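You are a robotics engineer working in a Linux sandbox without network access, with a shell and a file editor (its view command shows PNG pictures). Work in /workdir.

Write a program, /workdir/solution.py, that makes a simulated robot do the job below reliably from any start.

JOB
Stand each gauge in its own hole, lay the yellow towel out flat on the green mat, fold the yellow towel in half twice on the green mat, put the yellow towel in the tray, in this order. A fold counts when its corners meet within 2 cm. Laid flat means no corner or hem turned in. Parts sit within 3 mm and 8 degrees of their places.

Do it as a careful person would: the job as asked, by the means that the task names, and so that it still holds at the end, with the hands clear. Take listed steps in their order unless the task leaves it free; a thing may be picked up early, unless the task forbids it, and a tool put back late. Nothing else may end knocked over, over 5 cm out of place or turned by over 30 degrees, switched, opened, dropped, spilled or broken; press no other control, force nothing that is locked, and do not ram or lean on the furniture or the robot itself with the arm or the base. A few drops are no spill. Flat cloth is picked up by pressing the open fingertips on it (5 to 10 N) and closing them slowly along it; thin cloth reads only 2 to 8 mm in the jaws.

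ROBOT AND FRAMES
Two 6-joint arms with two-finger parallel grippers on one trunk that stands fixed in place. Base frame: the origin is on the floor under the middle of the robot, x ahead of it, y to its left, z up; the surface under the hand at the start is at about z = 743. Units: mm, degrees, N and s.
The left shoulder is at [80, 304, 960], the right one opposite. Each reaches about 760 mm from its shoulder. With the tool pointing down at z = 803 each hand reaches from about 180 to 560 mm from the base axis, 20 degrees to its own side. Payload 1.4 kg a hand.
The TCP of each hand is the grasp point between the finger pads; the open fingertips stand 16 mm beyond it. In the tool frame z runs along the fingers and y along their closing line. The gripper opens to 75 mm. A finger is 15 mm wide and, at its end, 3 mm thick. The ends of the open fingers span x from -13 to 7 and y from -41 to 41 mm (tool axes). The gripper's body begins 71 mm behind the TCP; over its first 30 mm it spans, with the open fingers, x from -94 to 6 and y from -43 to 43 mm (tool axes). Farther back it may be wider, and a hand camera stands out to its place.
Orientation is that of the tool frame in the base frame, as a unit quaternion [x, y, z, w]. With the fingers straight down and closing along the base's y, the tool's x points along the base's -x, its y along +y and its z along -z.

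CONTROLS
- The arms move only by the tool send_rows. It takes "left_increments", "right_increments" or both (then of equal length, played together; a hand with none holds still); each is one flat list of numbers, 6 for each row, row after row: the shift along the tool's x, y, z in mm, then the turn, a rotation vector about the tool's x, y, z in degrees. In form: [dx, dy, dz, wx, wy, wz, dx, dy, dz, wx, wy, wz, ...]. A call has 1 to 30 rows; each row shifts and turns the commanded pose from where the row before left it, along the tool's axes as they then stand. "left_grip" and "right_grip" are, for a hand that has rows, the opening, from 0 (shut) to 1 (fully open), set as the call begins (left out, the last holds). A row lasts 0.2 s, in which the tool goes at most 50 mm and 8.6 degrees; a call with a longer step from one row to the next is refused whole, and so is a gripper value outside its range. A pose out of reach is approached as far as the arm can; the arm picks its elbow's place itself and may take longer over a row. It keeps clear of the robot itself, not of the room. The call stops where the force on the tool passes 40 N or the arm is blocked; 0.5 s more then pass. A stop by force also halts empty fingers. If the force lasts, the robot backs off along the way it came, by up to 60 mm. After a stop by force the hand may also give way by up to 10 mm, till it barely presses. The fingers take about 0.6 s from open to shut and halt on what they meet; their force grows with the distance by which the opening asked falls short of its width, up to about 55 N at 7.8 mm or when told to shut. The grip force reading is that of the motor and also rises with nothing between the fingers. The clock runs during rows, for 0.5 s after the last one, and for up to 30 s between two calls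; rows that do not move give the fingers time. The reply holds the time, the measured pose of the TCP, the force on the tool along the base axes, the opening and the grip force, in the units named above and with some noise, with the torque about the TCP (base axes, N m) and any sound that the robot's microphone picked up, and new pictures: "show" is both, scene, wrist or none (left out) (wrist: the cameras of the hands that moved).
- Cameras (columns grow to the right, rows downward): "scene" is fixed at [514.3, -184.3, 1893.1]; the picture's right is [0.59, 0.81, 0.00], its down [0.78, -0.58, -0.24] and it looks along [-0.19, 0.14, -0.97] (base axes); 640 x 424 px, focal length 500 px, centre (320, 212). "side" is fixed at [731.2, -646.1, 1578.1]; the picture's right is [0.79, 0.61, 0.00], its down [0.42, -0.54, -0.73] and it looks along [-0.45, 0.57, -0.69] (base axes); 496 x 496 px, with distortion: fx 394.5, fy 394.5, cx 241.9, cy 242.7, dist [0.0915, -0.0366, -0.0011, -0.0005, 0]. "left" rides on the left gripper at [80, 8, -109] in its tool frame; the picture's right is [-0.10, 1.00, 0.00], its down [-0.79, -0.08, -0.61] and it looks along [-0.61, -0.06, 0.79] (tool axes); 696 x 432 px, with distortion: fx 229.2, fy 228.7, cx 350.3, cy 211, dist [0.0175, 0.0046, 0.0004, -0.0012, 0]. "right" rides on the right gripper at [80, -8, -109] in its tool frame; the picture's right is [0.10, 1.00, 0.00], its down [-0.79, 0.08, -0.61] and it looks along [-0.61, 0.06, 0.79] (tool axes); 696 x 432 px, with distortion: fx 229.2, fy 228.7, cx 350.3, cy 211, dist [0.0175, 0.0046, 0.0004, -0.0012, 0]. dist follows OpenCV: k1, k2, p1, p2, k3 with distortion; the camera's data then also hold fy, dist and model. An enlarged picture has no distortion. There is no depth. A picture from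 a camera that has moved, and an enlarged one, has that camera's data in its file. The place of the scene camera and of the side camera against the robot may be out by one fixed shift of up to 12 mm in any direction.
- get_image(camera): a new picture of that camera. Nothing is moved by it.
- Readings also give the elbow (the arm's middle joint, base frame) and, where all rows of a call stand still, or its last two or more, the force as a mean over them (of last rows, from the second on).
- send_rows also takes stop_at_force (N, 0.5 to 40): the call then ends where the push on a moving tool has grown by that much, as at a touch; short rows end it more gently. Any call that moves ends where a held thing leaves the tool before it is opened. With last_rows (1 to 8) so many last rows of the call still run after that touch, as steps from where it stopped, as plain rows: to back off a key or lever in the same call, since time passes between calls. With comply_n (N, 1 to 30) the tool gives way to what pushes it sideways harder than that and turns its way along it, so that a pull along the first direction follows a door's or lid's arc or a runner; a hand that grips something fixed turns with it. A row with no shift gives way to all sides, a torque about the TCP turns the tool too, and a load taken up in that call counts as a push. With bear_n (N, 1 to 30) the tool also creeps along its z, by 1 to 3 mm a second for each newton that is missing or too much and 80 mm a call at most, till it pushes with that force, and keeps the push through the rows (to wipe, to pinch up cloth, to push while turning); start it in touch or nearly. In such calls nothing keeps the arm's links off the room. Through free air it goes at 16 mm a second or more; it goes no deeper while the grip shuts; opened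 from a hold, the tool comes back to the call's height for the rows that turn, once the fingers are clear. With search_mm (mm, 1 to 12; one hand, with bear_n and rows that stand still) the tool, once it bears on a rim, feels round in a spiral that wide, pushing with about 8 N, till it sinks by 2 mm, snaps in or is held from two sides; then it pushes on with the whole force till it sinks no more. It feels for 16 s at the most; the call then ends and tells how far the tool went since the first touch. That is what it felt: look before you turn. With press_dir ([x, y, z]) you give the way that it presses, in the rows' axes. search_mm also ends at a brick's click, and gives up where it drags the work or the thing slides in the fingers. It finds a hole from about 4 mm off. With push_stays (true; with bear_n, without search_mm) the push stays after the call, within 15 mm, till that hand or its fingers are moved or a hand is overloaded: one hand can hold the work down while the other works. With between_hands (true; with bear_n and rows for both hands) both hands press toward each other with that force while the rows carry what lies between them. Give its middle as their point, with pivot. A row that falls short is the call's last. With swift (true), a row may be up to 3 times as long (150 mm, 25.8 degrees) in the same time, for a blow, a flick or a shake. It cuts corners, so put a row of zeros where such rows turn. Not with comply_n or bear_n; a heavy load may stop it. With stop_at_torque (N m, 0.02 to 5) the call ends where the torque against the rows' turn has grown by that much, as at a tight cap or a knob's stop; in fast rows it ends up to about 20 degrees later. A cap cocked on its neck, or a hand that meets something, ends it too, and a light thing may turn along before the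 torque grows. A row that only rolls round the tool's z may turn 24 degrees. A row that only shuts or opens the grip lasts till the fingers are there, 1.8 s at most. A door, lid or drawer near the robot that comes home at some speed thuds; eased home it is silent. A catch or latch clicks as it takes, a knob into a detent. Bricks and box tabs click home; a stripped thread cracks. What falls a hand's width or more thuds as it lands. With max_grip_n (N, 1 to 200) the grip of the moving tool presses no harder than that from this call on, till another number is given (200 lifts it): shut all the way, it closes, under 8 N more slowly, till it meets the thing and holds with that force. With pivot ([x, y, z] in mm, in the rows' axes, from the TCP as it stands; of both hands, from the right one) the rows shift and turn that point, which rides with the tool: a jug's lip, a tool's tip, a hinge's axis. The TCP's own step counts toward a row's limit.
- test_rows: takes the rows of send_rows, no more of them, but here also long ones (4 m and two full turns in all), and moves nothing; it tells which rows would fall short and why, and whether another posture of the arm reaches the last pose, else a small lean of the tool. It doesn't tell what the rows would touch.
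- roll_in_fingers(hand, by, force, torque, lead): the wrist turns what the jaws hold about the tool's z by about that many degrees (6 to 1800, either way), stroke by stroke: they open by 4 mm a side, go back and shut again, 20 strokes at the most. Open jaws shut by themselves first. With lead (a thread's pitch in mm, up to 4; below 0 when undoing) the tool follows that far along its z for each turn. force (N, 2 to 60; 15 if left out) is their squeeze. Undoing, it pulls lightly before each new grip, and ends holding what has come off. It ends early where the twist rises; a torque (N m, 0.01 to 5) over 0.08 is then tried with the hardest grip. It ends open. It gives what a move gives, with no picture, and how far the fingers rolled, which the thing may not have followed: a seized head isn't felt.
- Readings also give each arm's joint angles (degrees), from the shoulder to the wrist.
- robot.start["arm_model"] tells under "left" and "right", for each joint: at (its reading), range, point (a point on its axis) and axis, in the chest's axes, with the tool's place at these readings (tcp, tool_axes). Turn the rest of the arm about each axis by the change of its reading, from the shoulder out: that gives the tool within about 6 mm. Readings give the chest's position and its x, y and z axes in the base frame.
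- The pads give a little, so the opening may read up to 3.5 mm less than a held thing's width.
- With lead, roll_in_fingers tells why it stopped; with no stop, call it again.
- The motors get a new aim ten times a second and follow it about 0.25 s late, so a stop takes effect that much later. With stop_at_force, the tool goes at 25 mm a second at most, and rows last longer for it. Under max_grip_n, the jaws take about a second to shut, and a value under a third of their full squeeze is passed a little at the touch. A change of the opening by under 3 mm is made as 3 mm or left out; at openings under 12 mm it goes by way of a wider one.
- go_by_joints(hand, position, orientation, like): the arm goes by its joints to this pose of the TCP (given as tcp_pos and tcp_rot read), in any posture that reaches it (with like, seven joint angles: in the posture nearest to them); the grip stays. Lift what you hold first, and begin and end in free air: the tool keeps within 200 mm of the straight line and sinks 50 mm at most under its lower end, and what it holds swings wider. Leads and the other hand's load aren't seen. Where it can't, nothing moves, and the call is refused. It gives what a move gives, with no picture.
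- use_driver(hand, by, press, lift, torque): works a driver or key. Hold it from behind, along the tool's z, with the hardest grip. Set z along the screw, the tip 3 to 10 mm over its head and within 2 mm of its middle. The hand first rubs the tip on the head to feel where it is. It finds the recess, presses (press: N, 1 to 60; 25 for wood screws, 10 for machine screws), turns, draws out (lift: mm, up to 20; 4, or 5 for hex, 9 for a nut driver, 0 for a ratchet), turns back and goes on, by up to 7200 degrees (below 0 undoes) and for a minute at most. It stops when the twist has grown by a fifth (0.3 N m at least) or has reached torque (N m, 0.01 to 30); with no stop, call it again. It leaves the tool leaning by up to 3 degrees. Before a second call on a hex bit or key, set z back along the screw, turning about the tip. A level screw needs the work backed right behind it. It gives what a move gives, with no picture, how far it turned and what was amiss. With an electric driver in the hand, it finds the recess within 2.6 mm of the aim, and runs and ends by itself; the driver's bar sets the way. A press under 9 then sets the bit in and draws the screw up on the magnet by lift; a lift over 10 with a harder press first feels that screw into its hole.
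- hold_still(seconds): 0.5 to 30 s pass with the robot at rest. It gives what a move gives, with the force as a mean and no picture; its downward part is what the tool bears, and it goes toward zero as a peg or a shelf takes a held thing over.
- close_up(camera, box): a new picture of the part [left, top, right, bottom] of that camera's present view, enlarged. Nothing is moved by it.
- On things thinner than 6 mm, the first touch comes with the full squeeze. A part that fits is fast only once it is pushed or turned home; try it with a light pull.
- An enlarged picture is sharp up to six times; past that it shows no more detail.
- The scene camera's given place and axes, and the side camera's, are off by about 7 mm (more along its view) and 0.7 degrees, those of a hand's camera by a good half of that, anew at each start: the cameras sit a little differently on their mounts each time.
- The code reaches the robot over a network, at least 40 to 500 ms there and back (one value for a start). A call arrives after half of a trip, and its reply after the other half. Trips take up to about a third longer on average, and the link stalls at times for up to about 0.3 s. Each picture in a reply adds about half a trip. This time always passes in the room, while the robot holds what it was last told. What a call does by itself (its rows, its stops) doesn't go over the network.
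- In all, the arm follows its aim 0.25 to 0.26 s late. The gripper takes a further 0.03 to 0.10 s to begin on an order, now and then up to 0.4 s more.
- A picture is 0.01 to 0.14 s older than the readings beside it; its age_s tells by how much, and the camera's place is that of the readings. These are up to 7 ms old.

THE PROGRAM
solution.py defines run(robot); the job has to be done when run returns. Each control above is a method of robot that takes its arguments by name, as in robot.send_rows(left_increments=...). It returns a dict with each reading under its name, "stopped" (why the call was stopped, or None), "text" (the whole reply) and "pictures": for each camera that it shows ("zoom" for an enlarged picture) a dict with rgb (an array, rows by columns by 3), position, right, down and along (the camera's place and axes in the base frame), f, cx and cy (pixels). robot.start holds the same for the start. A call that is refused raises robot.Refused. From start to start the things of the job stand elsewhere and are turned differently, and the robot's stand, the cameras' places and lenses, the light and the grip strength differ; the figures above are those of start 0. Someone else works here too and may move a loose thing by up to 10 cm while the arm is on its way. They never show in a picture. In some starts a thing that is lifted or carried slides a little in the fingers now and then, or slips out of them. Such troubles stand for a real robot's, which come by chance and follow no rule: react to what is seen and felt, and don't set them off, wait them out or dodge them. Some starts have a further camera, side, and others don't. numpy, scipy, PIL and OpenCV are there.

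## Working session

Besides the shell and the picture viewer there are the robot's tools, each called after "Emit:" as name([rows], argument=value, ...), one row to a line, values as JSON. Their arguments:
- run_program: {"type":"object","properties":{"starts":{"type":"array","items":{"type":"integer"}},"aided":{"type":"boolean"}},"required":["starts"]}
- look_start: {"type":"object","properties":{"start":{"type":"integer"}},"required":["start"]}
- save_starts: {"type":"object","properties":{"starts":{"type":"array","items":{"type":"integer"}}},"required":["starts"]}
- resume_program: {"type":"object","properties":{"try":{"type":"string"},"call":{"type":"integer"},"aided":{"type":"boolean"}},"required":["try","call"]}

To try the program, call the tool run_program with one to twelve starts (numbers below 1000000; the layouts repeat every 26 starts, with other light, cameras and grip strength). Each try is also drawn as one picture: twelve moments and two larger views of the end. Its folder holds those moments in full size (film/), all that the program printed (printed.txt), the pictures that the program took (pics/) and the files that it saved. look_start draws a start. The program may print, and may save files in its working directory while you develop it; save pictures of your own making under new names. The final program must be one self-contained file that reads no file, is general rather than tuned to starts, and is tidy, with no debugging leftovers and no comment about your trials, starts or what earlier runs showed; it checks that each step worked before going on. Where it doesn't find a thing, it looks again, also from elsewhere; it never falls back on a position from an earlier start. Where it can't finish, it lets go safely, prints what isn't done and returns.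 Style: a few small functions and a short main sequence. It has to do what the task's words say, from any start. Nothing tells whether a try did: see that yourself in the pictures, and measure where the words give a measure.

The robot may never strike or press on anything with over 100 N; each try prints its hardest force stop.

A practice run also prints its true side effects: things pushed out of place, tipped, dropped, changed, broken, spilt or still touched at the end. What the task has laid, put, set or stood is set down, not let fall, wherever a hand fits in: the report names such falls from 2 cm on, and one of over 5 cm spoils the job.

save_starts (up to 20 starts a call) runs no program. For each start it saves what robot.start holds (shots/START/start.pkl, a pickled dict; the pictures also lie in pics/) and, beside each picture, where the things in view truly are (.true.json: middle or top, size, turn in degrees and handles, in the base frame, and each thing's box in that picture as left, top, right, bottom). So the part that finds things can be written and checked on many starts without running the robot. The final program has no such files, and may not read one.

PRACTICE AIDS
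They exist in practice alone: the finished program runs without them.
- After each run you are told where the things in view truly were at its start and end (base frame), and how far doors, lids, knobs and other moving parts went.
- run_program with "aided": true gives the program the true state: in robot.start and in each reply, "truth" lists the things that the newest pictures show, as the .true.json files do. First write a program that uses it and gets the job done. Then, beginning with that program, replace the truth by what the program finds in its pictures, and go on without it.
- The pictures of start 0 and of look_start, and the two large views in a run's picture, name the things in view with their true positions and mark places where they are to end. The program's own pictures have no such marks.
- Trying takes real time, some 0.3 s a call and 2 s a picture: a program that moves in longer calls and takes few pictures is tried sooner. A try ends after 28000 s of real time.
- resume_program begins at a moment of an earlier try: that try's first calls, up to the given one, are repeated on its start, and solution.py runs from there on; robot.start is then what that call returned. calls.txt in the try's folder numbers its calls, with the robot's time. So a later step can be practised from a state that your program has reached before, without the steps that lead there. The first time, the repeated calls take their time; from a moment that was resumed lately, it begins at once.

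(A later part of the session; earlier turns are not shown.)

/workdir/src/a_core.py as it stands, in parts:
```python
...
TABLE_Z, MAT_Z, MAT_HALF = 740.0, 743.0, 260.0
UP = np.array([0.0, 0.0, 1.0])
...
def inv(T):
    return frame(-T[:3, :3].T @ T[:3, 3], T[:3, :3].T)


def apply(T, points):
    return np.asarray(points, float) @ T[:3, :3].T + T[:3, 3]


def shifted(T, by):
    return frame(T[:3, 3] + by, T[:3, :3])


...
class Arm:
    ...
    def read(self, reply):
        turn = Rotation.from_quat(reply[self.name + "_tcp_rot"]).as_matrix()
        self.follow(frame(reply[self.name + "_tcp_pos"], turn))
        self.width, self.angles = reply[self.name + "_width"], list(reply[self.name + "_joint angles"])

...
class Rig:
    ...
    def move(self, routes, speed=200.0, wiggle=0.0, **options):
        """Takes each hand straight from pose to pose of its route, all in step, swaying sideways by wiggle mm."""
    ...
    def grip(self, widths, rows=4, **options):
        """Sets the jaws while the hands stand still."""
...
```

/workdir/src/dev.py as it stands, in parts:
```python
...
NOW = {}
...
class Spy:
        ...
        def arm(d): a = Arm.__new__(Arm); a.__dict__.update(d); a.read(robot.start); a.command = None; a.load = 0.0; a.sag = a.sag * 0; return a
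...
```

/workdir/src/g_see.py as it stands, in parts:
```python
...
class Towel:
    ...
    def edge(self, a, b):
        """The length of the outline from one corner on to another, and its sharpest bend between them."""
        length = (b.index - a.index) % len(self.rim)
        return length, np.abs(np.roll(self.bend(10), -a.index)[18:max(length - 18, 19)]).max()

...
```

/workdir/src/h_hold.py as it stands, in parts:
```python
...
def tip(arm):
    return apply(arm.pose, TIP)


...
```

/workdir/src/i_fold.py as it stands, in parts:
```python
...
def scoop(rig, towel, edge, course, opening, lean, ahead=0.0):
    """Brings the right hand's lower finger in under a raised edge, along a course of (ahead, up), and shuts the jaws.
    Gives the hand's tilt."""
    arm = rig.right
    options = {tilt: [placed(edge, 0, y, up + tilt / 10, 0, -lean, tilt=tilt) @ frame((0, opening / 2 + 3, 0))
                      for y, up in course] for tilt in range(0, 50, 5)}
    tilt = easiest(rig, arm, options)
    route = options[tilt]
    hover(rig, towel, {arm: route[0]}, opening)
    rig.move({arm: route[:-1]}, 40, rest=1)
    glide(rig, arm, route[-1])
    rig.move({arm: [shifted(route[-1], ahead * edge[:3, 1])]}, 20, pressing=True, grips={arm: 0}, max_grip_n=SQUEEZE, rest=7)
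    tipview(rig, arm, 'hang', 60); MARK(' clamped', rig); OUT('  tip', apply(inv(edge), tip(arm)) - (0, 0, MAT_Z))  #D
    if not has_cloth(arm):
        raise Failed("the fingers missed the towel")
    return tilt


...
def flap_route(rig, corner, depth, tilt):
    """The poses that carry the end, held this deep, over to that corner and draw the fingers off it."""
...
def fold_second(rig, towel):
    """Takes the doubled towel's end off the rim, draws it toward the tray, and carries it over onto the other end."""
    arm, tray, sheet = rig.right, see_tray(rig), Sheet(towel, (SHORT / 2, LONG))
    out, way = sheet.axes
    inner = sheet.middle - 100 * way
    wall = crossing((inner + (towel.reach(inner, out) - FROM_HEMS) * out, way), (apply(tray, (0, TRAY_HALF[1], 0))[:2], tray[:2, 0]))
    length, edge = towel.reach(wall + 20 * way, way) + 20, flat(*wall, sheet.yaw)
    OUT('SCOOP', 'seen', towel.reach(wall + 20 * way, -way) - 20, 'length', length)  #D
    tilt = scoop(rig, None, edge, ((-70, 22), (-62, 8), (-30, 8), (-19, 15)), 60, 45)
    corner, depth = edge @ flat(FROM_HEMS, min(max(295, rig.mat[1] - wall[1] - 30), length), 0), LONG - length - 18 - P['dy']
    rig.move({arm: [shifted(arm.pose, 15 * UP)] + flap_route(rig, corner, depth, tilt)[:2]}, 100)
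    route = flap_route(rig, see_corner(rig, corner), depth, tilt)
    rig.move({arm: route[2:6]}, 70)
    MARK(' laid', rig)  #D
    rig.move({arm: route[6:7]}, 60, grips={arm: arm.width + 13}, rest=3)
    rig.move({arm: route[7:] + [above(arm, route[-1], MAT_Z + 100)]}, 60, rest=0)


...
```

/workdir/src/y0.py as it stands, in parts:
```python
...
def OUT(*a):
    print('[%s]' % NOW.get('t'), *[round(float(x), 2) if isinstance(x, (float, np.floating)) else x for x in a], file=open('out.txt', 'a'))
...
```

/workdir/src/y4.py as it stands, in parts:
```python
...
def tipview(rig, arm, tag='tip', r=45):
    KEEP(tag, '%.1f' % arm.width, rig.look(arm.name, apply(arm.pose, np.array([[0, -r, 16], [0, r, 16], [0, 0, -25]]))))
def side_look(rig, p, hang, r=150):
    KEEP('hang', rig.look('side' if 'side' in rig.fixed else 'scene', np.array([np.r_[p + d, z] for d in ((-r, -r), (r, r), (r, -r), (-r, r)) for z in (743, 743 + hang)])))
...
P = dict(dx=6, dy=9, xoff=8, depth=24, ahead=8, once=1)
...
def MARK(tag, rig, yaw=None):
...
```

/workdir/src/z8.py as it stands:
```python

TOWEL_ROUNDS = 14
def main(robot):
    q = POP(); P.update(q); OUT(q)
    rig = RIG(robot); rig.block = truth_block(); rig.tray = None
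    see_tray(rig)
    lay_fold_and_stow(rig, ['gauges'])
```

```bash
cd /workdir; cat src/a_core.py
```

```text
from itertools import permutations, product

import cv2
import numpy as np
from scipy import ndimage
from scipy.optimize import least_squares, linear_sum_assignment
from scipy.spatial.transform import Rotation

TABLE_Z, MAT_Z, MAT_HALF = 740.0, 743.0, 260.0
UP = np.array([0.0, 0.0, 1.0])


class Failed(Exception):
    """A step could not be done."""


# ---------------------------------------------------------------- geometry

def rot(x=0.0, y=0.0, z=0.0):
    return cv2.Rodrigues(np.radians([x, y, z]).astype(float))[0]


def rotvec(R):
    """Rotation vector in degrees, exact for tiny turns too."""
    v = np.array([R[2, 1] - R[1, 2], R[0, 2] - R[2, 0], R[1, 0] - R[0, 1]]) / 2
    if np.trace(R) > 2.99:
        return np.degrees(v * (1 + v @ v / 6))
    return np.degrees(cv2.Rodrigues(R)[0].ravel())


def frame(p=(0, 0, 0), R=None):
    T = np.eye(4)
    T[:3, 3] = p
    T[:3, :3] = np.eye(3) if R is None else R
    return T


def twist(x):
    return frame(x[:3], rot(*x[3:6]))


def flat(x, y, yaw, z=0.0):
    return frame((x, y, z), rot(z=yaw))


def inv(T):
    return frame(-T[:3, :3].T @ T[:3, 3], T[:3, :3].T)


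def apply(T, points):
    return np.asarray(points, float) @ T[:3, :3].T + T[:3, 3]


def shifted(T, by):
    return frame(T[:3, 3] + by, T[:3, :3])


def blend(A, B, t):
    turn = rot(*(t * rotvec(A[:3, :3].T @ B[:3, :3])))
    return frame(A[:3, 3] + t * (B[:3, 3] - A[:3, 3]), A[:3, :3] @ turn)


def unit(v):
    return v / (np.linalg.norm(v, axis=-1, keepdims=True) + 1e-12)


def dist(a, b):
    return np.linalg.norm(np.subtract(a, b), axis=-1)


def heading(v):
    return np.degrees(np.arctan2(v[1], v[0]))


def toward(angle):
    return np.array([np.cos(np.radians(angle)), np.sin(np.radians(angle))])


def wrap(angle):
    return (angle + 180) % 360 - 180


def tool(p, yaw=0.0, tilt=0.0):
    """Tool pose with level jaws, the fingers leaning by tilt from straight down toward yaw."""
    return frame(p, rot(z=yaw) @ rot(y=-tilt) @ np.diag([-1.0, 1.0, -1.0]))


# ---------------------------------------------------------------- cameras

class View:
    """A picture with the pose of its camera."""

    def __init__(self, pic):
        self.rgb = pic["rgb"]
        u, _, vt = np.linalg.svd(np.array([pic["right"], pic["down"], pic["along"]]).T)
        self.pose = self.read = frame(pic["position"], u @ vt)
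        self.f = pic["f"]
        self.K = np.array([[self.f, 0, pic["cx"]], [0, pic.get("fy", self.f), pic["cy"]], [0, 0, 1.0]])
        self.dist = np.array(pic.get("dist", np.zeros(5)), float)

    @property
    def eye(self):
        return self.pose[:3, 3]

    def pixels(self, points, pose=None):
        p = apply(inv(self.pose if pose is None else pose), points)
        x, y = p[..., 0] / np.maximum(p[..., 2], 1), p[..., 1] / np.maximum(p[..., 2], 1)
        k1, k2, p1, p2, k3 = self.dist
        r = np.minimum(x * x + y * y, 6.0)
        g = 1 + r * (k1 + r * (k2 + r * k3))
        u, v = x * g + 2 * p1 * x * y + p2 * (r + 2 * x * x), y * g + p1 * (r + 2 * y * y) + 2 * p2 * x * y
        return np.stack([self.f * u + self.K[0, 2] - 0.5, self.K[1, 1] * v + self.K[1, 2] - 0.5], -1)

    def rays(self, pixels):
        """Unit rays in the camera's own axes."""
        n = cv2.undistortPoints(np.asarray(pixels, float).reshape(-1, 1, 2) + 0.5, self.K, self.dist).reshape(-1, 2)
        return unit(np.c_[n, np.ones(len(n))])

    def on_level(self, pixels, z):
        d = self.rays(pixels) @ self.pose[:3, :3].T
        return self.eye + d * ((z - self.eye[2]) / np.minimum(d[:, 2], -1e-3))[:, None]

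    def shows(self, pixels, margin=0):
        size = np.array(self.rgb.shape[1::-1])
        return ((pixels >= margin) & (pixels <= size - 1 - margin)).all(-1)

    def from_above(self, image, centre, half, z, step):
        """The image laid onto a level plane: columns along x, rows along y."""
        g = np.arange(-half, half, step)
        x, y = np.meshgrid(g + centre[0], g + centre[1])
        m = self.pixels(np.dstack([x, y, np.full_like(x, z)])).astype(np.float32)
        return cv2.remap(image, m[..., 0], m[..., 1], cv2.INTER_LINEAR)


def sample(image, pixels):
    return ndimage.map_coordinates(image, [pixels[..., 1], pixels[..., 0]], order=1, mode="nearest")


class Colours:
    """Masks of the things' colours in a picture."""

    def __init__(self, rgb, blur=0.8):
        r, g, b = cv2.GaussianBlur(rgb.astype(np.float32), (0, 0), blur).transpose(2, 0, 1)
        self.light = (r + g + b) / 3
        total = r + g + b + 15
        self.greenness, self.warmth = (g - (r + b) / 2) / total, (r - b) / total
        self.redness, self.yellowness = (r - g) / total, (g - b) / total
        self.green = (self.greenness > 0.04) & (self.redness < -0.04)
        self.red = (self.redness > 0.22) & (self.yellowness < 0.08)
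        self.yellow = (self.yellowness > 0.15) & (self.redness > 0)
        self.oak = (self.warmth > 0.06) & (self.yellowness > 0.015) & (self.redness > 0) & ~self.red & ~self.yellow


def blobs(mask, least):
    """The connected parts of a mask, the largest first."""
    _, labels, stats, _ = cv2.connectedComponentsWithStats(mask.astype(np.uint8))
    order = 1 + np.argsort(-stats[1:, cv2.CC_STAT_AREA])
    return [labels == i for i in order if stats[i, cv2.CC_STAT_AREA] >= least]


def outline(mask):
    contours, _ = cv2.findContours(mask.astype(np.uint8), cv2.RETR_EXTERNAL, cv2.CHAIN_APPROX_NONE)
    return max(contours, key=cv2.contourArea)[:, 0].astype(float)


def find_edges(field, pixels, normals, reach):
    """Where the field falls most steeply along each normal: the pixels, and by how much it falls."""
    s = np.arange(-reach - 1, reach + 1.01, 0.25)
    values = sample(field, pixels[:, None] + s[:, None] * normals[:, None])
    fall = values[:, :-8] - values[:, 8:]
    near = np.abs(np.arange(fall.shape[1]) - fall.argmax(1)[:, None]) < 7
    weight = np.clip(fall - 0.6 * fall.max(1, keepdims=True), 0, None) * near
    return pixels + normals * (weight @ s[4:-4] / (weight.sum(1) + 1e-9))[:, None], fall.max(1)


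# ---------------------------------------------------------------- arms

SHOULDER_OUT, UPPER_ARM, FOREARM, WRIST_DROP, ELBOW_STRAIGHT = 20.0, 264.0, 252.3, 74.0, 13.76
WRIST_IN_TOOL = np.array([-44.0, 0.0, -166.3])
JOINT_LOW = np.array([-140.0, -80.0, 29.0, -86.0, -86.0, -116.0])
JOINT_HIGH = np.array([140.0, 115.0, 170.0, 86.0, 86.0, 116.0])
PLAY = np.array([0.165, 0, 0, 0, 0, 0])  # degrees by which a joint trails its motor
SOFTNESS = np.array([0.72, 0.72, 0.72, 5.7, 5.7, 5.7])  # degrees for each N m
BEAM = (flat(50, 0, 0), (112, 432), 0, 885)
# Balls (x, y, z, radius) in the tool frame that cover the fingers, the gripper's body, the wrist and the camera.
HAND = np.array([(x, side * y, z, r) for side in (1, -1) for x, y, z, r in (
    (3, 14, 12, 5), (-9, 14, 12, 5), (-5, 16, -5, 11), (-10, 20, -35, 16), (-15, 30, -75, 22), (-65, 25, -90, 30))]
    + [(-44, 0, -130, 40), (-44, 0, -166, 45), (30, 4, -109, 10), (55, 6, -109, 8), (80, 8, -109, 17)], float)


def clearance(T, things, balls=HAND):
    """The least gap between the hand and the things, each an upright rounded box: (place, half size, radius, top)."""
    centres, gaps = apply(T, balls[:, :3]), []
    for place, half, radius, top in things:
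        out = np.linalg.norm(np.maximum(np.abs(apply(inv(place), centres)[:, :2]) - half, 0), axis=1) - radius
        gaps.append(np.hypot(np.maximum(out, 0), np.maximum(centres[:, 2] - top, 0)))
    return (np.array(gaps) - balls[:, 3]).min()


class Arm:
    """Kinematics of one arm. Its errors: six joint offsets, a shift of its base, and the seat of its camera."""

    def __init__(self, name, start):
        self.name = name
        self.side = 1 if name == "left" else -1
        points = np.add(start["arm_model"][name]["point"], start["chest position"])
        self.base = np.r_[points[0, :2], points[1, 2]]
        self.errors, self.command, self.held, self.load, self.sag = np.zeros(15), None, None, 0.0, np.zeros(6)
        self.usual, self.lately, self.run, self.q = np.zeros((2, 6)), np.zeros((2, 6)), np.zeros(6), np.zeros(6)
        self.read(start)
        self.mount = inv(self.forward(self.motors)) @ View(start["pictures"][name]).read

    def read(self, reply):
        turn = Rotation.from_quat(reply[self.name + "_tcp_rot"]).as_matrix()
        self.follow(frame(reply[self.name + "_tcp_pos"], turn))
        self.width, self.angles = reply[self.name + "_width"], list(reply[self.name + "_joint angles"])

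    def follow(self, T):
        """Takes in the tool's pose as the motors tell it."""
        self.motors = self.solve(T)
        self.q = np.clip(self.q, self.motors - PLAY, self.motors + PLAY)

    def forward(self, q):
        a, b, c = np.radians([q[1], q[1] + q[2] - ELBOW_STRAIGHT, q[1] + q[2] + q[3] - 180])
        out = SHOULDER_OUT + UPPER_ARM * np.sin(a) + FOREARM * np.sin(b) - WRIST_DROP * np.sin(c)
        up = UPPER_ARM * np.cos(a) + FOREARM * np.cos(b) - WRIST_DROP * np.cos(c)
        R = rot(z=q[0]) @ rot(y=np.degrees(c)) @ rot(x=q[4]) @ rot(z=q[5]) @ np.diag([-1.0, 1.0, -1.0])
        return frame(self.base + np.r_[out * toward(q[0]), up] - R @ WRIST_IN_TOOL, R)

    def solve(self, T):
        wrist = apply(T, WRIST_IN_TOOL) - self.base
        M = rot(z=-heading(wrist)) @ T[:3, :3] @ np.diag([-1.0, 1.0, -1.0])
        pitch = np.arctan2(M[0, 2], M[2, 2])
        out = np.hypot(*wrist[:2]) - SHOULDER_OUT + WRIST_DROP * np.sin(pitch)
        up = wrist[2] + WRIST_DROP * np.cos(pitch)
        cosine = (out ** 2 + up ** 2 - UPPER_ARM ** 2 - FOREARM ** 2) / (2 * UPPER_ARM * FOREARM)
        bend = np.arccos(np.clip(cosine, -1, 1))
        lift = np.arctan2(out, up) - np.arctan2(FOREARM * np.sin(bend), UPPER_ARM + FOREARM * np.cos(bend))
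        q = np.degrees([0, lift, bend, pitch - lift - bend, -np.arcsin(np.clip(M[1, 2], -1, 1)),
                        np.arctan2(M[1, 0], M[1, 1])])
        return q + [heading(wrist), 0, ELBOW_STRAIGHT - 100 * max(cosine - 1, 0), 180 - ELBOW_STRAIGHT, 0, 0]

    def true_pose(self, q, errors):
        return shifted(self.forward(q + errors[:6]), errors[6:9])

    def true_camera(self, q, errors):
        return self.true_pose(q, errors) @ self.mount @ twist(errors[9:])

    @property
    def pose(self):
        return self.true_pose(self.q, self.errors)

    @property
    def at(self):
        return self.pose[:3, 3]

    def joints(self, T):
        return self.solve(shifted(T, -self.errors[6:9])) - self.errors[:6]

    def margin(self, *poses):
        """Degrees left to the nearest joint limit."""
        q = np.array([self.joints(T) for T in poses])
        return min((q - JOINT_LOW).min(), (JOINT_HIGH - q).min())

    def upright(self, p, yaw, least=0):
        """The pose at p with the least tilt that the arm takes with ease."""
        poses = [tool(p, yaw, tilt) for tilt in range(least, 95, 5)]
        return max(poses, key=lambda T: min(self.margin(T), 4))

    def bearing(self, p):
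        return heading(np.subtract(p[:2], self.base[:2]))

    def lead(self, q, way):
        """Degrees by which each joint's aim has to lie ahead of it to move it that way (1 or -1)."""
        out = dist(apply(self.forward(q), WRIST_IN_TOOL)[:2], self.base[:2]) / 500
        friction = np.array([0.42, 0.1 + 1.8 * out, 0.95, 1.25, 1.15, 0.8])
        return way * (friction + PLAY) - [0, 0.25, 0.2, 0.15, 0, 0] + np.where(way > 0, *(self.usual + self.lately))

    def aims(self, path):
        """Joint aims that make the joints follow the path in spite of their friction and the load."""
        aims, last, lead = [self.command], self.q, np.clip(self.command - self.sag - self.q, -4, 4)
        for q in np.clip(path, JOINT_LOW, JOINT_HIGH):
            way, share = np.where(q > last, 1, -1), np.minimum(np.abs(q - last) / 0.1, 1)
            self.lately = self.lately * np.exp(-np.abs(q - last) / 3)
            self.run = np.where(way * self.run > 0, self.run, self.run * (1 - share)) + q - last
            lead = lead + share * (self.lead(q, way) - lead)
            levers = np.degrees([self.forward(q + turn)[2, 3] - self.forward(q)[2, 3] for turn in np.eye(6)]) / 1000
            self.sag = SOFTNESS * levers * self.load
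            aims.append(q + lead + self.sag)
            last = q
        self.command, self.q = aims[-1], last - self.run
        return aims

    def learn(self, before):
        """After a free move, the joints that moved show how much lead they take."""
        way = np.where(self.run > 0, 1, -1)
        more = np.clip(self.command - self.sag - self.q - self.lead(self.q, way), -0.8, 0.8)
        sure = ((np.abs(self.q - before) > 0.15) | (more * way > 0)) & (np.abs(self.run) > 0.1)
        sure = np.array([way > 0, way < 0]) & sure
        self.lately = self.lately + sure * more
        lasting = 0.15 * sure * self.lately
        self.usual, self.lately = self.usual + lasting, self.lately - lasting


def steps_between(A, B, mm, degrees):
    return max(dist(A[:3, 3], B[:3, 3]) / mm, np.linalg.norm(rotvec(A[:3, :3].T @ B[:3, :3])) / degrees)


def eased(path):
    """The path from its second point on, slowing down at the end."""
    return path[1:-1] + [path[-1] + share * (path[-2] - path[-1]) for share in (0.4, 0.1, 0)]


def row(A, B):
    step = inv(A) @ B
    return [float(v) for v in np.r_[step[:3, 3], rotvec(step[:3, :3])]]


class Rig:
    """The robot: two arms, their cameras and the fixed cameras."""

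    def __init__(self, robot):
        self.robot = robot
        self.left, self.right = self.arms = [Arm(name, robot.start) for name in ("left", "right")]
        self.plain = {name: View(pic) for name, pic in robot.start["pictures"].items()}
        self.fixed = {name: view.read for name, view in self.plain.items() if name in ("scene", "side")}
        self.mat, self.tray, self.block = None, None, None

    def call(self, control, **arguments):
        reply = getattr(self.robot, control)(**arguments)
        for arm in self.arms:
            arm.read(reply)
        return reply

    def camera(self, name):
        arm = self.left if name == "left" else self.right
        return self.fixed[name] if name in self.fixed else arm.true_camera(arm.q, arm.errors)

    def look(self, camera, around=None, margin=8):
        """A picture; with points given, enlarged to the part that shows them."""
        if around is None:
            view = View(self.robot.get_image(camera=camera)["pictures"][camera])
        else:
            pixels = self.plain[camera].pixels(around, self.camera(camera))
            size = np.array(self.plain[camera].rgb.shape[1::-1])
            middle = np.clip((pixels.min(0) + pixels.max(0)) / 2, 0, size)
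            half = np.maximum((pixels.max(0) - pixels.min(0)) / 2 + margin, size / 12)
            box = np.r_[np.maximum(middle - half, 0), np.minimum(middle + half, size)]
            view = View(self.robot.close_up(camera=camera, box=[int(v) for v in box])["pictures"]["zoom"])
        for arm in self.arms:
            if arm.name == camera:
                arm.follow(view.read @ inv(arm.mount))
                view.q = arm.q
        view.pose = self.camera(camera)
        return view

    def take_command(self, arm):
        """Aims the arm at where it stands, so that the pose which the rows start from is known."""
        T, arm.command = arm.forward(arm.q + arm.sag), arm.q + arm.sag
        try:
            self.call("go_by_joints", hand=arm.name, position=T[:3, 3].tolist(), like=arm.angles,
                      orientation=Rotation.from_matrix(T[:3, :3]).as_quat().tolist())
        except self.robot.Refused as e:
            DEBUG('refused', e)

    def play(self, paths, grips=None, rest=2, pressing=False, **options):
        """Runs joint paths of equal length, one point a row."""
        for arm in paths:
            if arm.command is None:
                self.take_command(arm)
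        if rest:
            paths = {arm: eased([arm.q] + path) for arm, path in paths.items()}
        before = {arm: arm.q for arm in paths}
        aims = {arm: arm.aims(path) for arm, path in paths.items()}
        rows = {arm: [] for arm in paths}
        for k in range(len(next(iter(paths.values())))):
            ends = {arm: (arm.forward(q[k]), arm.forward(q[k + 1])) for arm, q in aims.items()}
            n = 1 + int(max(steps_between(A, B, 49, 8.4) for A, B in ends.values()))
            for arm, (A, B) in ends.items():
                rows[arm] += [row(blend(A, B, i / n), blend(A, B, (i + 1) / n)) for i in range(n)]
        for arm in paths:
            rows[arm] += [[0.0] * 6] * rest
        for arm, width in (grips or {}).items():
            options[arm.name + "_grip"] = float(np.clip(width / 75, 0, 1))
        for k in range(0, len(next(iter(rows.values()))), 30):
            part = {arm.name + "_increments": sum(r[k:k + 30], []) for arm, r in rows.items()}
            stopped = self.call("send_rows", **part, **options)["stopped"]
            if stopped:
                for arm in paths:
                    arm.command = None
                raise Failed(stopped)
        for arm, path in paths.items():
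            DEBUG_MOVE(arm, paths[arm], rest, pressing)
        off = {arm: np.abs(arm.q - np.clip(path[-1], JOINT_LOW, JOINT_HIGH)).max() for arm, path in paths.items()}
        if max(off.values()) > 15:
            DEBUG('held back', off.values())
            for arm in paths:
                arm.command = None
            raise Failed("an arm was held back")
        for arm in paths if rest and not pressing else ():
            if off[arm] < 2.5:
                arm.learn(before[arm])
            else:
                OUT('astray', arm.name, paths[arm][-1], arm.q - paths[arm][-1])
                arm.command = None

    def move(self, routes, speed=200.0, wiggle=0.0, **options):
        """Takes each hand straight from pose to pose of its route, all in step, swaying sideways by wiggle mm."""
        paths, last = {arm: [] for arm in routes}, {arm: arm.pose for arm in routes}
        for k in range(len(next(iter(routes.values())))):
            n = 1 + int(max(steps_between(last[arm], r[k], speed / 5, speed / 28) for arm, r in routes.items()))
            for arm, route in routes.items():
                paths[arm] += [arm.joints(blend(last[arm], route[k], (i + 1) / n)) for i in range(n)]
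                last[arm] = route[k]
        for arm, path in paths.items():
            for k, q in enumerate(path[:-1]):
                q[0] += (-1) ** (k // 2) * np.degrees(wiggle / dist(arm.at[:2], arm.base[:2]))
        self.play(paths, **options)

    def swing(self, goals, degrees=7.0, **options):
        """Takes the hands to their goals by turning each joint evenly, without dipping or nearing the robot's beam."""
        turns = {arm: arm.joints(T) - arm.q for arm, T in goals.items()}
        shares = np.linspace(0, 1, 2 + int(np.abs(list(turns.values())).max() / degrees))[1:]
        paths = {arm: [] for arm in goals}
        for arm, goal in goals.items():
            gap = min(30, clearance(arm.pose, [BEAM]), clearance(goal, [BEAM]))
            for t in shares:
                T = arm.true_pose(arm.q + t * turns[arm], arm.errors)
                dip = (1 - t) * arm.at[2] + t * goal[2, 3] - T[2, 3]
                lifts = [shifted(T, (max(dip, 0) + lift) * UP) for lift in range(0, 100, 10)]
                paths[arm].append(arm.joints(next((T for T in lifts if clearance(T, [BEAM]) > gap - 1), lifts[-1])))
        self.play(paths, **options)

    def settle(self, goals, within=1.5, tries=3):
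        """Takes out what is left of the hands' errors after a move."""
        for _ in range(tries):
            off = {arm: [T] for arm, T in goals.items() if steps_between(arm.pose, T, within, within * 0.7) > 1}
            if off:
                self.move(off, 60, rest=1)

    def grip(self, widths, rows=4, **options):
        """Sets the jaws while the hands stand still."""
        still = {arm.name + "_increments": [0.0] * 6 * rows for arm in widths}
        grips = {arm.name + "_grip": float(np.clip(w / 75, 0, 1)) for arm, w in widths.items() if w is not None}
        reply = self.call("send_rows", **still, **grips, **options)
        for arm in widths if reply["stopped"] else ():
            arm.command, arm.load, arm.sag = None, 0.0, np.zeros(6)
        return reply
```

```bash
cd /workdir; for k in 13 14 15 16 17 18 19 20 21 22 23 24; do echo "== $k"; grep -E "sheet|SCOOP|clamped| laid max|FOLDED|truly|END|margin|TROUBLE|DONE FLAT" runs/114_start$k/out.txt | sed -e 's/  */ /g' | cut -c1-170 | tail -n 14; done
```

```text
== 13
[85 189s] sheet [456 -5] 0 short [2 8 5 7] blunt [ 5 6 4 12] off -7 6 true in [ 3 10 6 7] z [5 0 0 0]
[85 189s] DONE FLAT
[106 250s] FOLDED (138.0, 396.0) [ 0.4 0.8 -4. -4.6] 16
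[106 250s] truly max 372 [[7, 0, 12], [-7, 0, 13], [5, -369, 28], [5, -370, 29]] [440 24] 
[107 250s] SCOOP seen 33.17 length 361.75
[114 267s] clamped max 370 [[7, 0, 12], [-7, 0, 13], [3, -367, 25], [4, -369, 27]] [440 24] 20.5
[118 280s] laid max 16 [[2, -1, 9], [-2, 1, 9], [-1, -9, 18], [0, -3, 25]] [455 -19] 2.5
[123 290s] FOLDED (138.0, 198.0) [5.7 0.7 1.7 1.1] 13
[123 290s] truly max 16 [[2, -2, 5], [-2, 2, 5], [-2, -9, 16], [-1, -4, 20]] [456 -17] 
[131 307s] clamped max 17 [[1, -1, 4], [-1, 1, 4], [-3, -8, 15], [-2, -4, 20]] [456 -15] 14.0
[132 307s] margin -0.59 [11, 46, 25, -1, 2, 17, 62]
[146 333s] END [-104.7 -113.1] [41.8 89.3]
[146 333s] FOLDED (138.0, 198.0) [ 2.5 -0.2 2.5 3.2] 0
[146 333s] truly max 17 [[2, -3, 6], [-2, 3, 9], [-2, -11, 16], [-1, -9, 20]] [ 509 -348] 
== 14
[83 180s] sheet [414 -3] -3 short [-3 27 10 27] blunt [ 2 16 2 1] off -27 5 true in [11 27 9 31] z [21 0 7 0]
[102 226s] sheet [419 -20] 1 short [ 1 7 6 20] blunt [ 1 10 5 1] off -20 4 true in [ 4 8 5 27] z [5 0 6 0]
[115 252s] sheet [420 -20] 1 short [ 2 37 6 20] blunt [2 8 5 1] off -26 5 true in [ 4 38 6 28] z [5 0 6 0]
[138 300s] sheet [413 -5] 1 short [ 2 4 7 14] blunt [2 6 5 2] off -15 3 true in [ 4 5 7 28] z [5 0 6 0]
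[152 323s] sheet [405 9] 0 short [ 2 4 7 14] blunt [2 6 5 1] off -15 3 true in [ 4 4 7 27] z [5 0 6 0]
[171 365s] sheet [425 -1] 0 short [ 0 7 8 17] blunt [0 6 5 0] off -21 4 true in [ 0 8 7 29] z [3 0 5 0]
[184 387s] sheet [420 11] -2 short [ 0 5 8 12] blunt [0 6 4 0] off -17 3 true in [ 0 6 8 26] z [3 0 5 0]
[203 429s] sheet [424 0] 0 short [ 2 6 8 19] blunt [5 6 4 7] off -15 4 true in [ 3 7 8 19] z [3 0 5 0]
[216 450s] sheet [418 15] -2 short [2 5 7 8] blunt [3 6 4 7] off -7 4 true in [3 6 7 8] z [3 0 4 0]
[235 497s] sheet [424 -23] 0 short [ 5 12 4 26] blunt [ 5 12 4 1] off -22 3 true in [ 4 19 2 49] z [ 0 0 10 0]
[248 523s] sheet [424 -23] 0 short [ 5 44 4 27] blunt [4 8 3 1] off -31 7 true in [ 4 45 2 49] z [ 0 0 10 0]
[271 571s] sheet [415 2] -3 short [ 4 6 4 20] blunt [4 9 3 0] off -17 4 true in [ 4 7 2 39] z [1 0 9 0]
[284 596s] sheet [415 3] -3 short [ 4 35 4 21] blunt [4 7 3 0] off -25 7 true in [ 3 36 2 39] z [1 0 9 0]
[306 641s] sheet [411 22] -6 short [ 4 6 -82 -38] blunt [4 9 3 2] off -16 178 true in [ 3 5 3 37] z [1 0 9 0]
== 15
[167 352s] sheet [427 -84] 2 short [20 0 7 4] blunt [7 2 9 5] off -16 3 true in [37 0 8 4] z [ 0 3 12 1]
[185 392s] sheet [453 -60] 0 short [26 16 9 0] blunt [17 6 8 4] off -42 3 true in [45 16 10 6] z [ 0 8 10 13]
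[204 435s] sheet [444 -82] 1 short [23 9 10 3] blunt [13 25 11 4] off -22 1 true in [39 9 11 3] z [ 0 10 13 0]
[236 496s] sheet [437 -84] -1 short [63 61 33 5] blunt [8 0 9 4] off -58 1 true in [86 62 34 5] z [ 0 14 13 0]
[270 564s] sheet [ 452 -142] -11 short [24 13 22 4] blunt [14 3 9 4] off -18 10 true in [38 16 23 3] z [-3 13 13 0]
[289 606s] sheet [452 -65] -1 short [25 8 13 3] blunt [12 3 10 6] off -17 5 true in [30 9 14 3] z [ 0 11 13 1]
[312 649s] sheet [452 -65] 0 short [55 10 44 3] blunt [11 3 9 6] off -41 1 true in [55 11 44 3] z [ 0 12 13 1]
[343 707s] sheet [462 -66] 0 short [5 4 9 4] blunt [7 4 9 5] off -6 2 true in [ 5 4 10 3] z [ 0 9 13 0]
[343 707s] DONE FLAT
[363 763s] FOLDED (138.0, 396.0) [ 4.6 2. -3.2 -14.9] 15
[363 763s] truly max 368 [[0, 0, 0], [0, 0, 13], [-64, -348, 5], [5, -366, 40]] [446 -26] 
[364 763s] SCOOP seen 29.31 length 360.03
[371 778s] clamped max 368 [[0, 0, 0], [0, 0, 13], [-64, -348, 5], [6, -367, 35]] [446 -26] 2.2
[375 789s] laid max 152 [[-3, 4, 0], [3, -4, 6], [1, -147, 0], [6, -6, 7]] [452 -49] 1.9
== 16
[243 495s] sheet [466 -58] -5 short [ 9 2 15 1] blunt [11 2 9 2] off -14 4 true in [12 3 37 0] z [12 6 12 3]
[243 495s] DONE FLAT
[263 551s] FOLDED (138.0, 396.0) [ 0.5 0.4 -1. -9.4] 15
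[263 551s] truly max 378 [[14, 11, 0], [-14, -11, 14], [14, -366, 21], [20, -363, 36]] [434 -27] 
[264 551s] SCOOP seen 25.33 length 366.48
[271 566s] clamped max 379 [[14, 11, 0], [-14, -11, 14], [13, -367, 22], [17, -362, 38]] [434 -27] 15.6
[275 577s] laid max 49 [[13, 11, 0], [-13, -11, 15], [16, -23, 5], [4, -32, 21]] [447 -75] 2.4
[280 586s] FOLDED (138.0, 198.0) [ 3.9 0.7 12.5 9.9] 11
[280 586s] truly max 46 [[13, 12, 0], [-13, -12, 10], [17, -22, 5], [8, -29, 20]] [447 -76] 
[288 601s] clamped max 45 [[13, 12, 0], [-13, -12, 10], [17, -22, 5], [8, -28, 20]] [447 -75] 4.4
[289 601s] margin -25.59 [11, 46, 25, -1, 2, 17, 61]
[303 624s] END [-77.2 -95. ] [81.3 96.3]
[303 624s] FOLDED (138.0, 198.0) [ 1. -34.9 -20.9 -8. ] -7
[303 624s] truly max 42 [[-9, -10, 18], [9, 10, 34], [15, -19, 4], [6, -27, 19]] [ 517 -401] 
== 17
[140 263s] sheet [400 12] 0 short [ 5 6 12 2] blunt [ 9 0 13 2] off -11 3 true in [ 4 8 23 0] z [ 0 3 12 2]
[140 263s] DONE FLAT
[161 322s] FOLDED (138.0, 396.0) [ 2.5 3.6 3.3 -6.6] 14
[161 322s] truly max 361 [[4, 7, 0], [-4, -7, 14], [12, -352, 32], [13, -350, 35]] [402 72] 
[162 322s] SCOOP seen 41.66 length 361.28
[169 336s] clamped max 363 [[4, 7, 0], [-4, -7, 14], [10, -353, 34], [12, -352, 36]] [402 72] 20.7
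[173 347s] laid max 22 [[3, 7, 0], [-3, -7, 14], [0, -5, 8], [-6, -8, 12]] [413 24] 2.7
[178 356s] FOLDED (138.0, 198.0) [4.8 5.3 6.8 4.1] 14
[178 356s] truly max 17 [[2, 5, 0], [-2, -5, 13], [1, -7, 3], [-1, -9, 5]] [413 26] 
[186 371s] clamped max 17 [[2, 5, 0], [-2, -5, 13], [1, -7, 3], [-1, -10, 5]] [413 26] 12.6
[187 371s] margin 13.2 [11, 46, 25, -1, 2, 17, 62]
[200 393s] END [ -29.4 -110.3] [116.2 86.2]
[200 393s] FOLDED (138.0, 198.0) [ -0. 1. -12. -3.] -2
[200 393s] truly max 35 [[-2, -8, 13], [2, 8, 17], [0, -9, 5], [3, -25, 6]] [ 479 -292] 
== 18
[192 456s] sheet [440 -2] 0 short [1 6 4 4] blunt [4 4 6 8] off -3 2 true in [0 5 5 4] z [0 0 0 0]
[192 456s] DONE FLAT
[213 518s] FOLDED (138.0, 396.0) [ -6.3 -0.1 -8.6 -16.1] 16
[213 518s] truly max 376 [[0, 0, 11], [0, 0, 13], [3, -373, 26], [0, -375, 28]] [442 29] 
[214 518s] SCOOP seen 21.59 length 365.55
[221 536s] clamped max 373 [[0, 0, 11], [0, 0, 13], [1, -373, 26], [-3, -372, 29]] [442 29] 23.5
[225 549s] laid max 16 [[0, 0, 3], [0, 0, 5], [1, 0, 16], [0, 2, 19]] [452 -11] 2.6
[230 560s] FOLDED (138.0, 198.0) [4.6 1.4 2.4 1.5] 14
[230 560s] truly max 12 [[0, 0, 0], [0, 0, 1], [0, 3, 12], [2, 0, 12]] [452 -11] 
[238 577s] clamped max 12 [[0, 0, 0], [0, 0, 1], [0, 4, 11], [2, 2, 11]] [452 -10] 5.2
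[239 577s] margin -1.53 [11, 46, 25, -1, 2, 17, 62]
[252 603s] END [-101.9 -107.4] [44.6 89.7]
[252 603s] FOLDED (138.0, 198.0) [ 7.1 2. -2. -2. ] 1
[252 603s] truly max 15 [[0, 0, 1], [0, 0, 3], [1, -2, 14], [1, -1, 16]] [ 505 -347] 
== 19
[35 56s] TROUBLE stopped in row 9 (right hand): the held thing left the tool; the commanded pose 
[85 173s] sheet [ 443 -130] 1 short [6 6 4 4] blunt [6 8 7 5] off -4 2 true in [5 7 5 3] z [0 0 8 0]
[85 173s] DONE FLAT
[107 231s] FOLDED (138.0, 396.0) [ -4.6 0.8 -10.2 -10.5] 15
[107 231s] truly max 376 [[-1, 1, 9], [1, -1, 12], [4, -375, 28], [5, -373, 29]] [441 -73] 
[108 231s] SCOOP seen 26.5 length 362.37
[115 246s] clamped max 374 [[-1, 1, 9], [1, -1, 12], [1, -373, 29], [3, -371, 30]] [441 -73] 24.4
[119 258s] laid max 139 [[-1, 1, 9], [1, -1, 12], [-61, -50, 10], [-25, -136, 15]] [449 -95] 0.6
[124 267s] FOLDED (138.0, 198.0) [5.5 0.4 1.9 2.5] 13
[124 267s] truly max 141 [[-1, 0, 9], [1, 0, 12], [-58, -58, 8], [-23, -138, 14]] [449 -95] 
[132 280s] clamped max 124 [[-1, 0, 9], [1, 0, 12], [-56, -58, 10], [-20, -122, 15]] [446 -87] 5.6
[133 280s] margin -45.22 [11, 46, 25, -1, 2, 17, 61]
[138 291s] TROUBLE an arm was held back
== 20
[84 179s] sheet [444 -18] 0 short [ 6 13 6 19] blunt [ 3 15 4 8] off -15 2 true in [ 5 15 9 44] z [2 0 6 0]
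[99 209s] sheet [444 -17] 0 short [ 6 55 7 20] blunt [ 3 11 4 8] off -39 1 true in [ 4 56 10 45] z [2 0 6 0]
[121 255s] sheet [445 -2] -4 short [ 6 6 7 20] blunt [3 9 4 9] off -14 3 true in [ 4 8 10 44] z [2 0 6 0]
[139 296s] sheet [453 4] 0 short [ 4 15 9 18] blunt [ 2 15 3 12] off -14 3 true in [ 3 28 12 35] z [9 0 2 0]
[162 344s] sheet [453 4] -1 short [ 3 56 11 49] blunt [ 2 14 3 9] off -40 1 true in [ 2 68 13 47] z [9 0 2 0]
[196 413s] sheet [452 28] -7 short [ 3 12 4 11] blunt [ 1 14 5 17] off -9 4 true in [ 0 23 5 7] z [ 0 0 2 -3]
[210 443s] TROUBLE stopped in row 3 (left hand): the held thing left the tool; the commanded pose i
[258 555s] sheet [446 -29] -1 short [ 1 17 5 29] blunt [ 4 14 3 4] off -22 23 true in [ 0 20 11 54] z [ 1 0 14 0]
[271 579s] sheet [446 -28] -1 short [ 1 53 6 29] blunt [ 4 10 3 4] off -37 23 true in [ 0 55 11 54] z [ 1 0 14 0]
[293 626s] sheet [446 -17] -6 short [ 2 8 9 22] blunt [4 9 5 4] off -16 14 true in [ 0 10 14 48] z [ 1 0 11 0]
[312 669s] sheet [452 2] 0 short [ 2 10 12 29] blunt [ 2 9 1 18] off -20 5 true in [ 1 12 16 44] z [11 0 5 11]
[336 720s] sheet [452 2] 0 short [ 1 44 12 74] blunt [ 2 8 1 10] off -53 3 true in [ 1 45 15 90] z [12 0 6 3]
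[368 784s] sheet [440 34] -4 short [ 3 9 28 28] blunt [1 8 4 6] off -21 1 true in [ 0 10 32 42] z [ 5 0 6 11]
[387 830s] sheet [451 -8] -3 short [ 3 15 26 27] blunt [ 1 25 8 7] off -27 6 true in [ 0 17 33 51] z [ 4 0 16 2]
== 21
[209 428s] sheet [434 8] 0 short [ 6 1 17 6] blunt [8 1 7 3] off -13 2 true in [ 5 2 35 3] z [0 1 0 0]
[209 428s] DONE FLAT
[230 482s] FOLDED (138.0, 396.0) [ -4.3 0.2 -11.5 -10.9] 15
[230 482s] truly max 375 [[-1, 0, 0], [1, 0, 1], [-5, -372, 37], [3, -372, 44]] [404 29] 
[231 482s] SCOOP seen 22.87 length 362.33
[238 496s] clamped max 365 [[-1, 0, 0], [1, 0, 1], [-2, -363, 32], [7, -360, 35]] [404 29] 20.6
[242 507s] laid max 139 [[4, -7, 1], [-4, 7, 7], [17, -130, 0], [-20, -27, 6]] [409 16] 1.8
[247 516s] FOLDED (138.0, 198.0) [15.9 1.7 -1.1 26.3] 15
[247 516s] truly max 139 [[3, -7, 1], [-3, 7, 6], [19, -129, 0], [-20, -27, 5]] [408 16] 
[255 531s] clamped max 135 [[3, -8, 1], [-3, 8, 5], [20, -124, 0], [-21, -26, 6]] [405 24] 3.5
[256 531s] margin 2.51 [11, 46, 25, -1, 2, 17, 62]
[269 553s] END [ -94.8 -105.5] [ 88.2 102.2]
[269 553s] FOLDED (138.0, 198.0) [19.7 1.3 -0.7 5.7] 0
[269 553s] truly max 125 [[4, -3, 1], [-4, 3, 16], [42, -112, 1], [-20, -23, 5]] [ 463 -344] 
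== 22
[184 376s] sheet [428 -4] -1 short [ 0 11 3 11] blunt [ 1 10 4 0] off -12 3 true in [ 1 15 5 24] z [8 1 0 3]
[184 376s] DONE FLAT
[205 432s] FOLDED (138.0, 396.0) [ 0.7 -1.8 0. -6.5] 15
[205 432s] truly max 380 [[-7, -10, 2], [7, 10, 10], [14, -369, 27], [6, -362, 27]] [394 21] 
[206 432s] SCOOP seen 32.95 length 364.14
[213 446s] clamped max 379 [[-7, -10, 2], [7, 10, 10], [3, -361, 26], [11, -368, 30]] [394 21] 20.7
[217 457s] laid max 67 [[-7, -10, 2], [7, 10, 7], [-60, 4, 2], [-2, 22, 19]] [408 -31] 2.7
[222 466s] FOLDED (138.0, 198.0) [8.5 2.1 5.2 2.3] 19
[222 466s] truly max 68 [[-6, -9, 2], [6, 9, 4], [-61, 7, 3], [-5, 32, 10]] [408 -32] 
[230 480s] clamped max 69 [[6, 10, 4], [-6, -10, 4], [-62, 5, 3], [-6, 32, 10]] [404 -18] 5.1
[231 480s] margin 1.63 [11, 46, 25, -1, 2, 17, 62]
[244 503s] END [ -38.7 -125.6] [114.7 71.3]
[244 503s] FOLDED (138.0, 198.0) [ 7.8 -8.4 -1.7 -20.5] 1
[244 503s] truly max 74 [[-7, 0, 5], [7, 0, 17], [-64, 1, 4], [-7, 23, 21]] [ 473 -389] 
== 23
[154 302s] sheet [453 -59] 0 short [ 1 18 1 8] blunt [ 3 15 1 11] off -14 3 true in [ 2 31 2 9] z [1 0 0 7]
[178 346s] sheet [453 -59] -1 short [ 1 57 2 40] blunt [4 4 1 7] off -41 2 true in [ 2 71 3 40] z [1 1 0 6]
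[202 394s] sheet [452 -47] 2 short [ 1 16 1 4] blunt [ 3 15 1 9] off -12 3 true in [ 3 29 1 7] z [ 2 0 0 10]
[202 394s] DONE FLAT
[222 450s] FOLDED (138.0, 396.0) [ 1.9 0.8 -1.9 -8.7] 15
[222 450s] truly max 379 [[-2, -1, 0], [2, 1, 8], [-19, -366, 22], [4, -377, 24]] [443 -16] 
[223 450s] SCOOP seen 27.66 length 366.62
[230 465s] clamped max 378 [[-2, -1, 0], [2, 1, 8], [-21, -364, 22], [2, -376, 24]] [443 -16] 21.3
[234 476s] laid max 42 [[-1, -1, 0], [1, 1, 7], [-26, -29, 9], [-4, -21, 27]] [452 -48] 2.7
[239 486s] FOLDED (138.0, 198.0) [4.3 0.1 3.1 1.9] 12
[239 486s] truly max 39 [[-1, -1, 0], [1, 1, 13], [-23, -29, 9], [-2, -18, 25]] [451 -48] 
[247 501s] clamped max 39 [[-1, -1, 0], [1, 1, 13], [-22, -29, 9], [-2, -17, 25]] [447 -32] 4.2
[248 501s] margin -7.74 [11, 46, 25, -1, 2, 17, 62]
[251 510s] TROUBLE an arm was held back
== 24
[135 289s] sheet [420 0] -1 short [6 4 3 1] blunt [4 7 4 6] off -4 4 true in [5 4 6 0] z [0 0 3 0]
[135 289s] DONE FLAT
[156 351s] FOLDED (138.0, 396.0) [ -0.8 0.5 -8.5 -10.5] 15
[156 351s] truly max 379 [[-1, 1, 8], [1, -1, 8], [0, -370, 23], [2, -376, 30]] [404 78] 
[157 351s] SCOOP seen 28.56 length 361.0
[164 367s] clamped max 375 [[-1, 1, 8], [1, -1, 8], [-1, -369, 22], [0, -372, 31]] [404 78] 24.5
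[168 380s] laid max 24 [[-1, 1, 8], [1, -1, 8], [-5, -15, 26], [-2, -9, 27]] [410 46] 2.7
[173 390s] FOLDED (138.0, 198.0) [3.5 0.5 1.8 2.3] 15
[173 390s] truly max 12 [[-1, 1, 6], [1, -1, 7], [-1, -2, 12], [-1, -8, 13]] [409 46] 
[183 409s] clamped max 11 [[-1, 1, 6], [1, -1, 7], [-1, -2, 12], [-1, -7, 13]] [409 46] 6.1
[184 409s] margin 18.72 [11, 46, 25, -1, 2, 17, 62]
[197 434s] END [ -93. -106.8] [50.4 80.4]
[197 434s] FOLDED (138.0, 198.0) [ 2.1 -29.4 -11.7 -17.1] -1
[197 434s] truly max 12 [[0, 1, 7], [0, -1, 10], [0, -3, 14], [-1, -7, 15]] [ 466 -312] 
```

```bash
cd /workdir; cat src/dev.py src/c_plan.py bt.sh o.sh; cat s2.py | head -40
```

```text
import pickle, time
np.set_printoptions(precision=1, suppress=True, linewidth=200)
LOG = []
NOW = {}
def DEBUG(*a):
    print('[%s]' % NOW.get('t'), *[round(float(x), 2) if isinstance(x, (float, np.floating)) else x for x in a], flush=True)
class Spy:
    def __init__(s, robot):
        s.r = robot; s.start = robot.start; s.Refused = robot.Refused; s.n = 0; s.t0 = time.time()
        NOW['truth'] = {t['name']: t for t in robot.start.get('truth') or []}
    def __getattr__(s, name):
        def f(**k):
            r = getattr(s.r, name)(**k); s.n += 1
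            if 'time' in r: NOW['reply'] = r
            NOW['t'] = '%d %.0fs' % (s.n, NOW.get('reply', {}).get('time', 0))
            NOW['truth'].update({t['name']: t for t in r.get('truth') or []})
            if r.get('stopped'): DEBUG('STOPPED', r['stopped'])
            for key in r:
                if 'sound' in key or 'heard' in key: DEBUG('NOTE', key, r[key])
            return r
        return f
def KEEP(tag, *things):
    LOG.append((tag, NOW.get('t'), things, dict(NOW.get('truth', {}))))
def DUMP():
    def plain(o):
        if isinstance(o, View):
            d = dict(o.__dict__); d['rgb'] = cv2.imencode('.jpg', o.rgb, [cv2.IMWRITE_JPEG_QUALITY, 97, cv2.IMWRITE_JPEG_SAMPLING_FACTOR, cv2.IMWRITE_JPEG_SAMPLING_FACTOR_444])[1]; d['_view'] = 1; return d
        if isinstance(o, (tuple, list)): return [plain(x) for x in o]
        return o
    pickle.dump(plain(LOG), open('log.pkl', 'wb')); pickle.dump(MOVES, open('moves.pkl', 'wb'))
def LOAD(run):
    def back(o):
        if isinstance(o, dict) and '_view' in o:
            v = View.__new__(View); v.__dict__.update(o); v.rgb = cv2.imdecode(o['rgb'], 1); return v
        if isinstance(o, list): return [back(x) for x in o]
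        return o
    return back(pickle.load(open(run + '/log.pkl', 'rb')))
def run(robot):
    spy = Spy(robot)
    try: main(spy)
    except Exception as e:
        import traceback; print('CRASH', repr(e)[:150], [(f.name, f.lineno) for f in traceback.extract_tb(e.__traceback__)][-3:])
    finally:
        DUMP(); print('real', round(time.time() - spy.t0), 'cpu', round(time.process_time()))
def START():
    import os, re
    return int(re.search(r'start(\d+)', os.getcwd()).group(1))
def RIG(robot):
    """a calibrated rig, from the saved state when resuming"""
    import os
    f = '/workdir/state/%d.pkl' % START()
    if robot.start['time'] > 0.5 and os.path.exists(f):
        rig = pickle.load(open(f, 'rb'))
        R = Rig.__new__(Rig); R.robot = robot
        def view(d): v = View.__new__(View); v.__dict__.update(d); return v
        def arm(d): a = Arm.__new__(Arm); a.__dict__.update(d); a.read(robot.start); a.command = None; a.load = 0.0; a.sag = a.sag * 0; return a
        R.__dict__.update(rig['rest']); R.plain = {k: view(d) for k, d in rig['plain'].items()}
        R.left, R.right = R.arms = [arm(d) for d in rig['arms']]
        return R
    if robot.start['time'] > 0.5:
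        now = robot.start; robot.start = pickle.load(open('/workdir/shots/%d/start.pkl' % START(), 'rb'))
        R = Rig(robot); [a.read(now) for a in R.arms]
    else: R = Rig(robot)
    calibrate(R); SAVE(R)
    return R
def SAVE(R):
    rest = {k: v for k, v in R.__dict__.items() if k not in ('robot', 'left', 'right', 'arms', 'plain')}
    pickle.dump(dict(rest=rest, plain={k: v.__dict__ for k, v in R.plain.items()}, arms=[a.__dict__ for a in R.arms]), open('/workdir/state/%d.pkl' % START(), 'wb'))
MOVES = []
def DEBUG_MOVE(arm, path, rest, pressing):
    if rest and not pressing: MOVES.append((arm.name, np.array(path), arm.q, arm.usual.copy(), (arm.forward(arm.q) - arm.forward(path[-1]))[:3, 3], arm.command, arm.run.copy()))


# ---------------------------------------------------------------- the block and the gauges

HOLES = {40: (-48, 25), 36: (2, 25), 32: (50, 25), 28: (-58, -24), 24: (-17, -24), 20: (22, -24), 16: (59, -24)}
BLOCK_HALF, BLOCK_TOP, HOLE_DEPTH = np.array([80.0, 53.0]), 770.0, 18.0
GAUGE_HEIGHT, STEEL_HEIGHT, HANDLE_RADIUS, GRIP_HEIGHT = 62.0, 23.0, 7.5, 52.0
#!/bin/bash
./build.sh a_core.py b_calib.py c_plan.py d_see.py e_gauges.py g_see.py h_hold.py i_fold.py dev.py y0.py y4.py $1
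#!/bin/bash
for n in "$@"; do for r in runs/${n}_*; do echo $r; grep -v -e '] tray' -e TOWEL -e '] *sheet' $r/out.txt | sed 's/^\[[^]]*\] *//; s/, /,/g; s/  */ /g' | cut -c1-170; done; done
from lib import *
use('a_core.py','dev.py')
from mont import mont
import glob
ims=[];lab=[]
sel=eval(sys.argv[1])
for n in sys.argv[2:]:
  for run in sorted(glob.glob('runs/%s_*'%n)):
    A=LOAD(run)
    for tag,k in sel:
        L=[l for l in A if l[0]==tag]; tag,t,th,T=L[min(k,len(L)-1)]
        ims.append([v for v in th if isinstance(v,View)][0].rgb[:,:,::-1]);lab.append('%s %s %s'%(run[5:],tag,th[0] if isinstance(th[0],str) else ''))
cv2.imwrite('v/a.png',mont(ims,len(sel) if 2<len(sel)<5 else 3 if len(sel)>4 else 4,360,lab))
```

```bash
cd /workdir; cp src/i_fold.py i_fold_ctx14.txt; python3 - <<'E'
s=open('src/i_fold.py').read()
s=s.replace("""    tipview(rig, arm, 'hang', 60); MARK(' clamped', rig)""","""    for _ in range(P.get('wait', 0)): OUT('  w', arm.width, apply(inv(edge), tip(arm)) - (0, 0, MAT_Z), NOW['reply']['right_grasp_force'], NOW['reply']['right_wrist_force']); rig.grip({arm: None}, 3)  #D
    side_look(rig, edge[:2, 3], 50, 50)  #D
    tipview(rig, arm, 'hang', 60); MARK(' clamped', rig)""")
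s=s.replace("""    rig.move({arm: [shifted(arm.pose, 15 * UP)] + flap_route(rig, corner, depth, tilt)[:2]}, 100)
""","""    if P.get('wait'): rig.move({arm: [shifted(arm.pose, 15 * UP)]}, 100); tipview(rig, arm, 'hang', 60); MARK(' up15', rig)  #D
    rig.move({arm: [shifted(arm.pose, 15 * UP)] + flap_route(rig, corner, depth, tilt)[:2]}, 100)
    if P.get('wait'): tipview(rig, arm, 'hang', 60); MARK(' high', rig); raise SystemError  #D
""")
open('src/i_fold.py','w').write(s)
E
./bt.sh z8.py; echo "dict(stage=1, wait=4)" > queue.txt; sed -n 100,112p runs/114_start19/calls.txt | cut -c1-100
```

```text
100 213.8 s send_rows
101 219.6 s send_rows
102 220.8 s send_rows
103 223.9 s send_rows
104 230.6 s send_rows
105 231.3 s send_rows
106 231.4 s close_up
107 231.6 s close_up
108 231.8 s get_image
109 236.7 s send_rows
110 238.7 s send_rows
111 241.9 s send_rows
112 243.5 s send_rows
```

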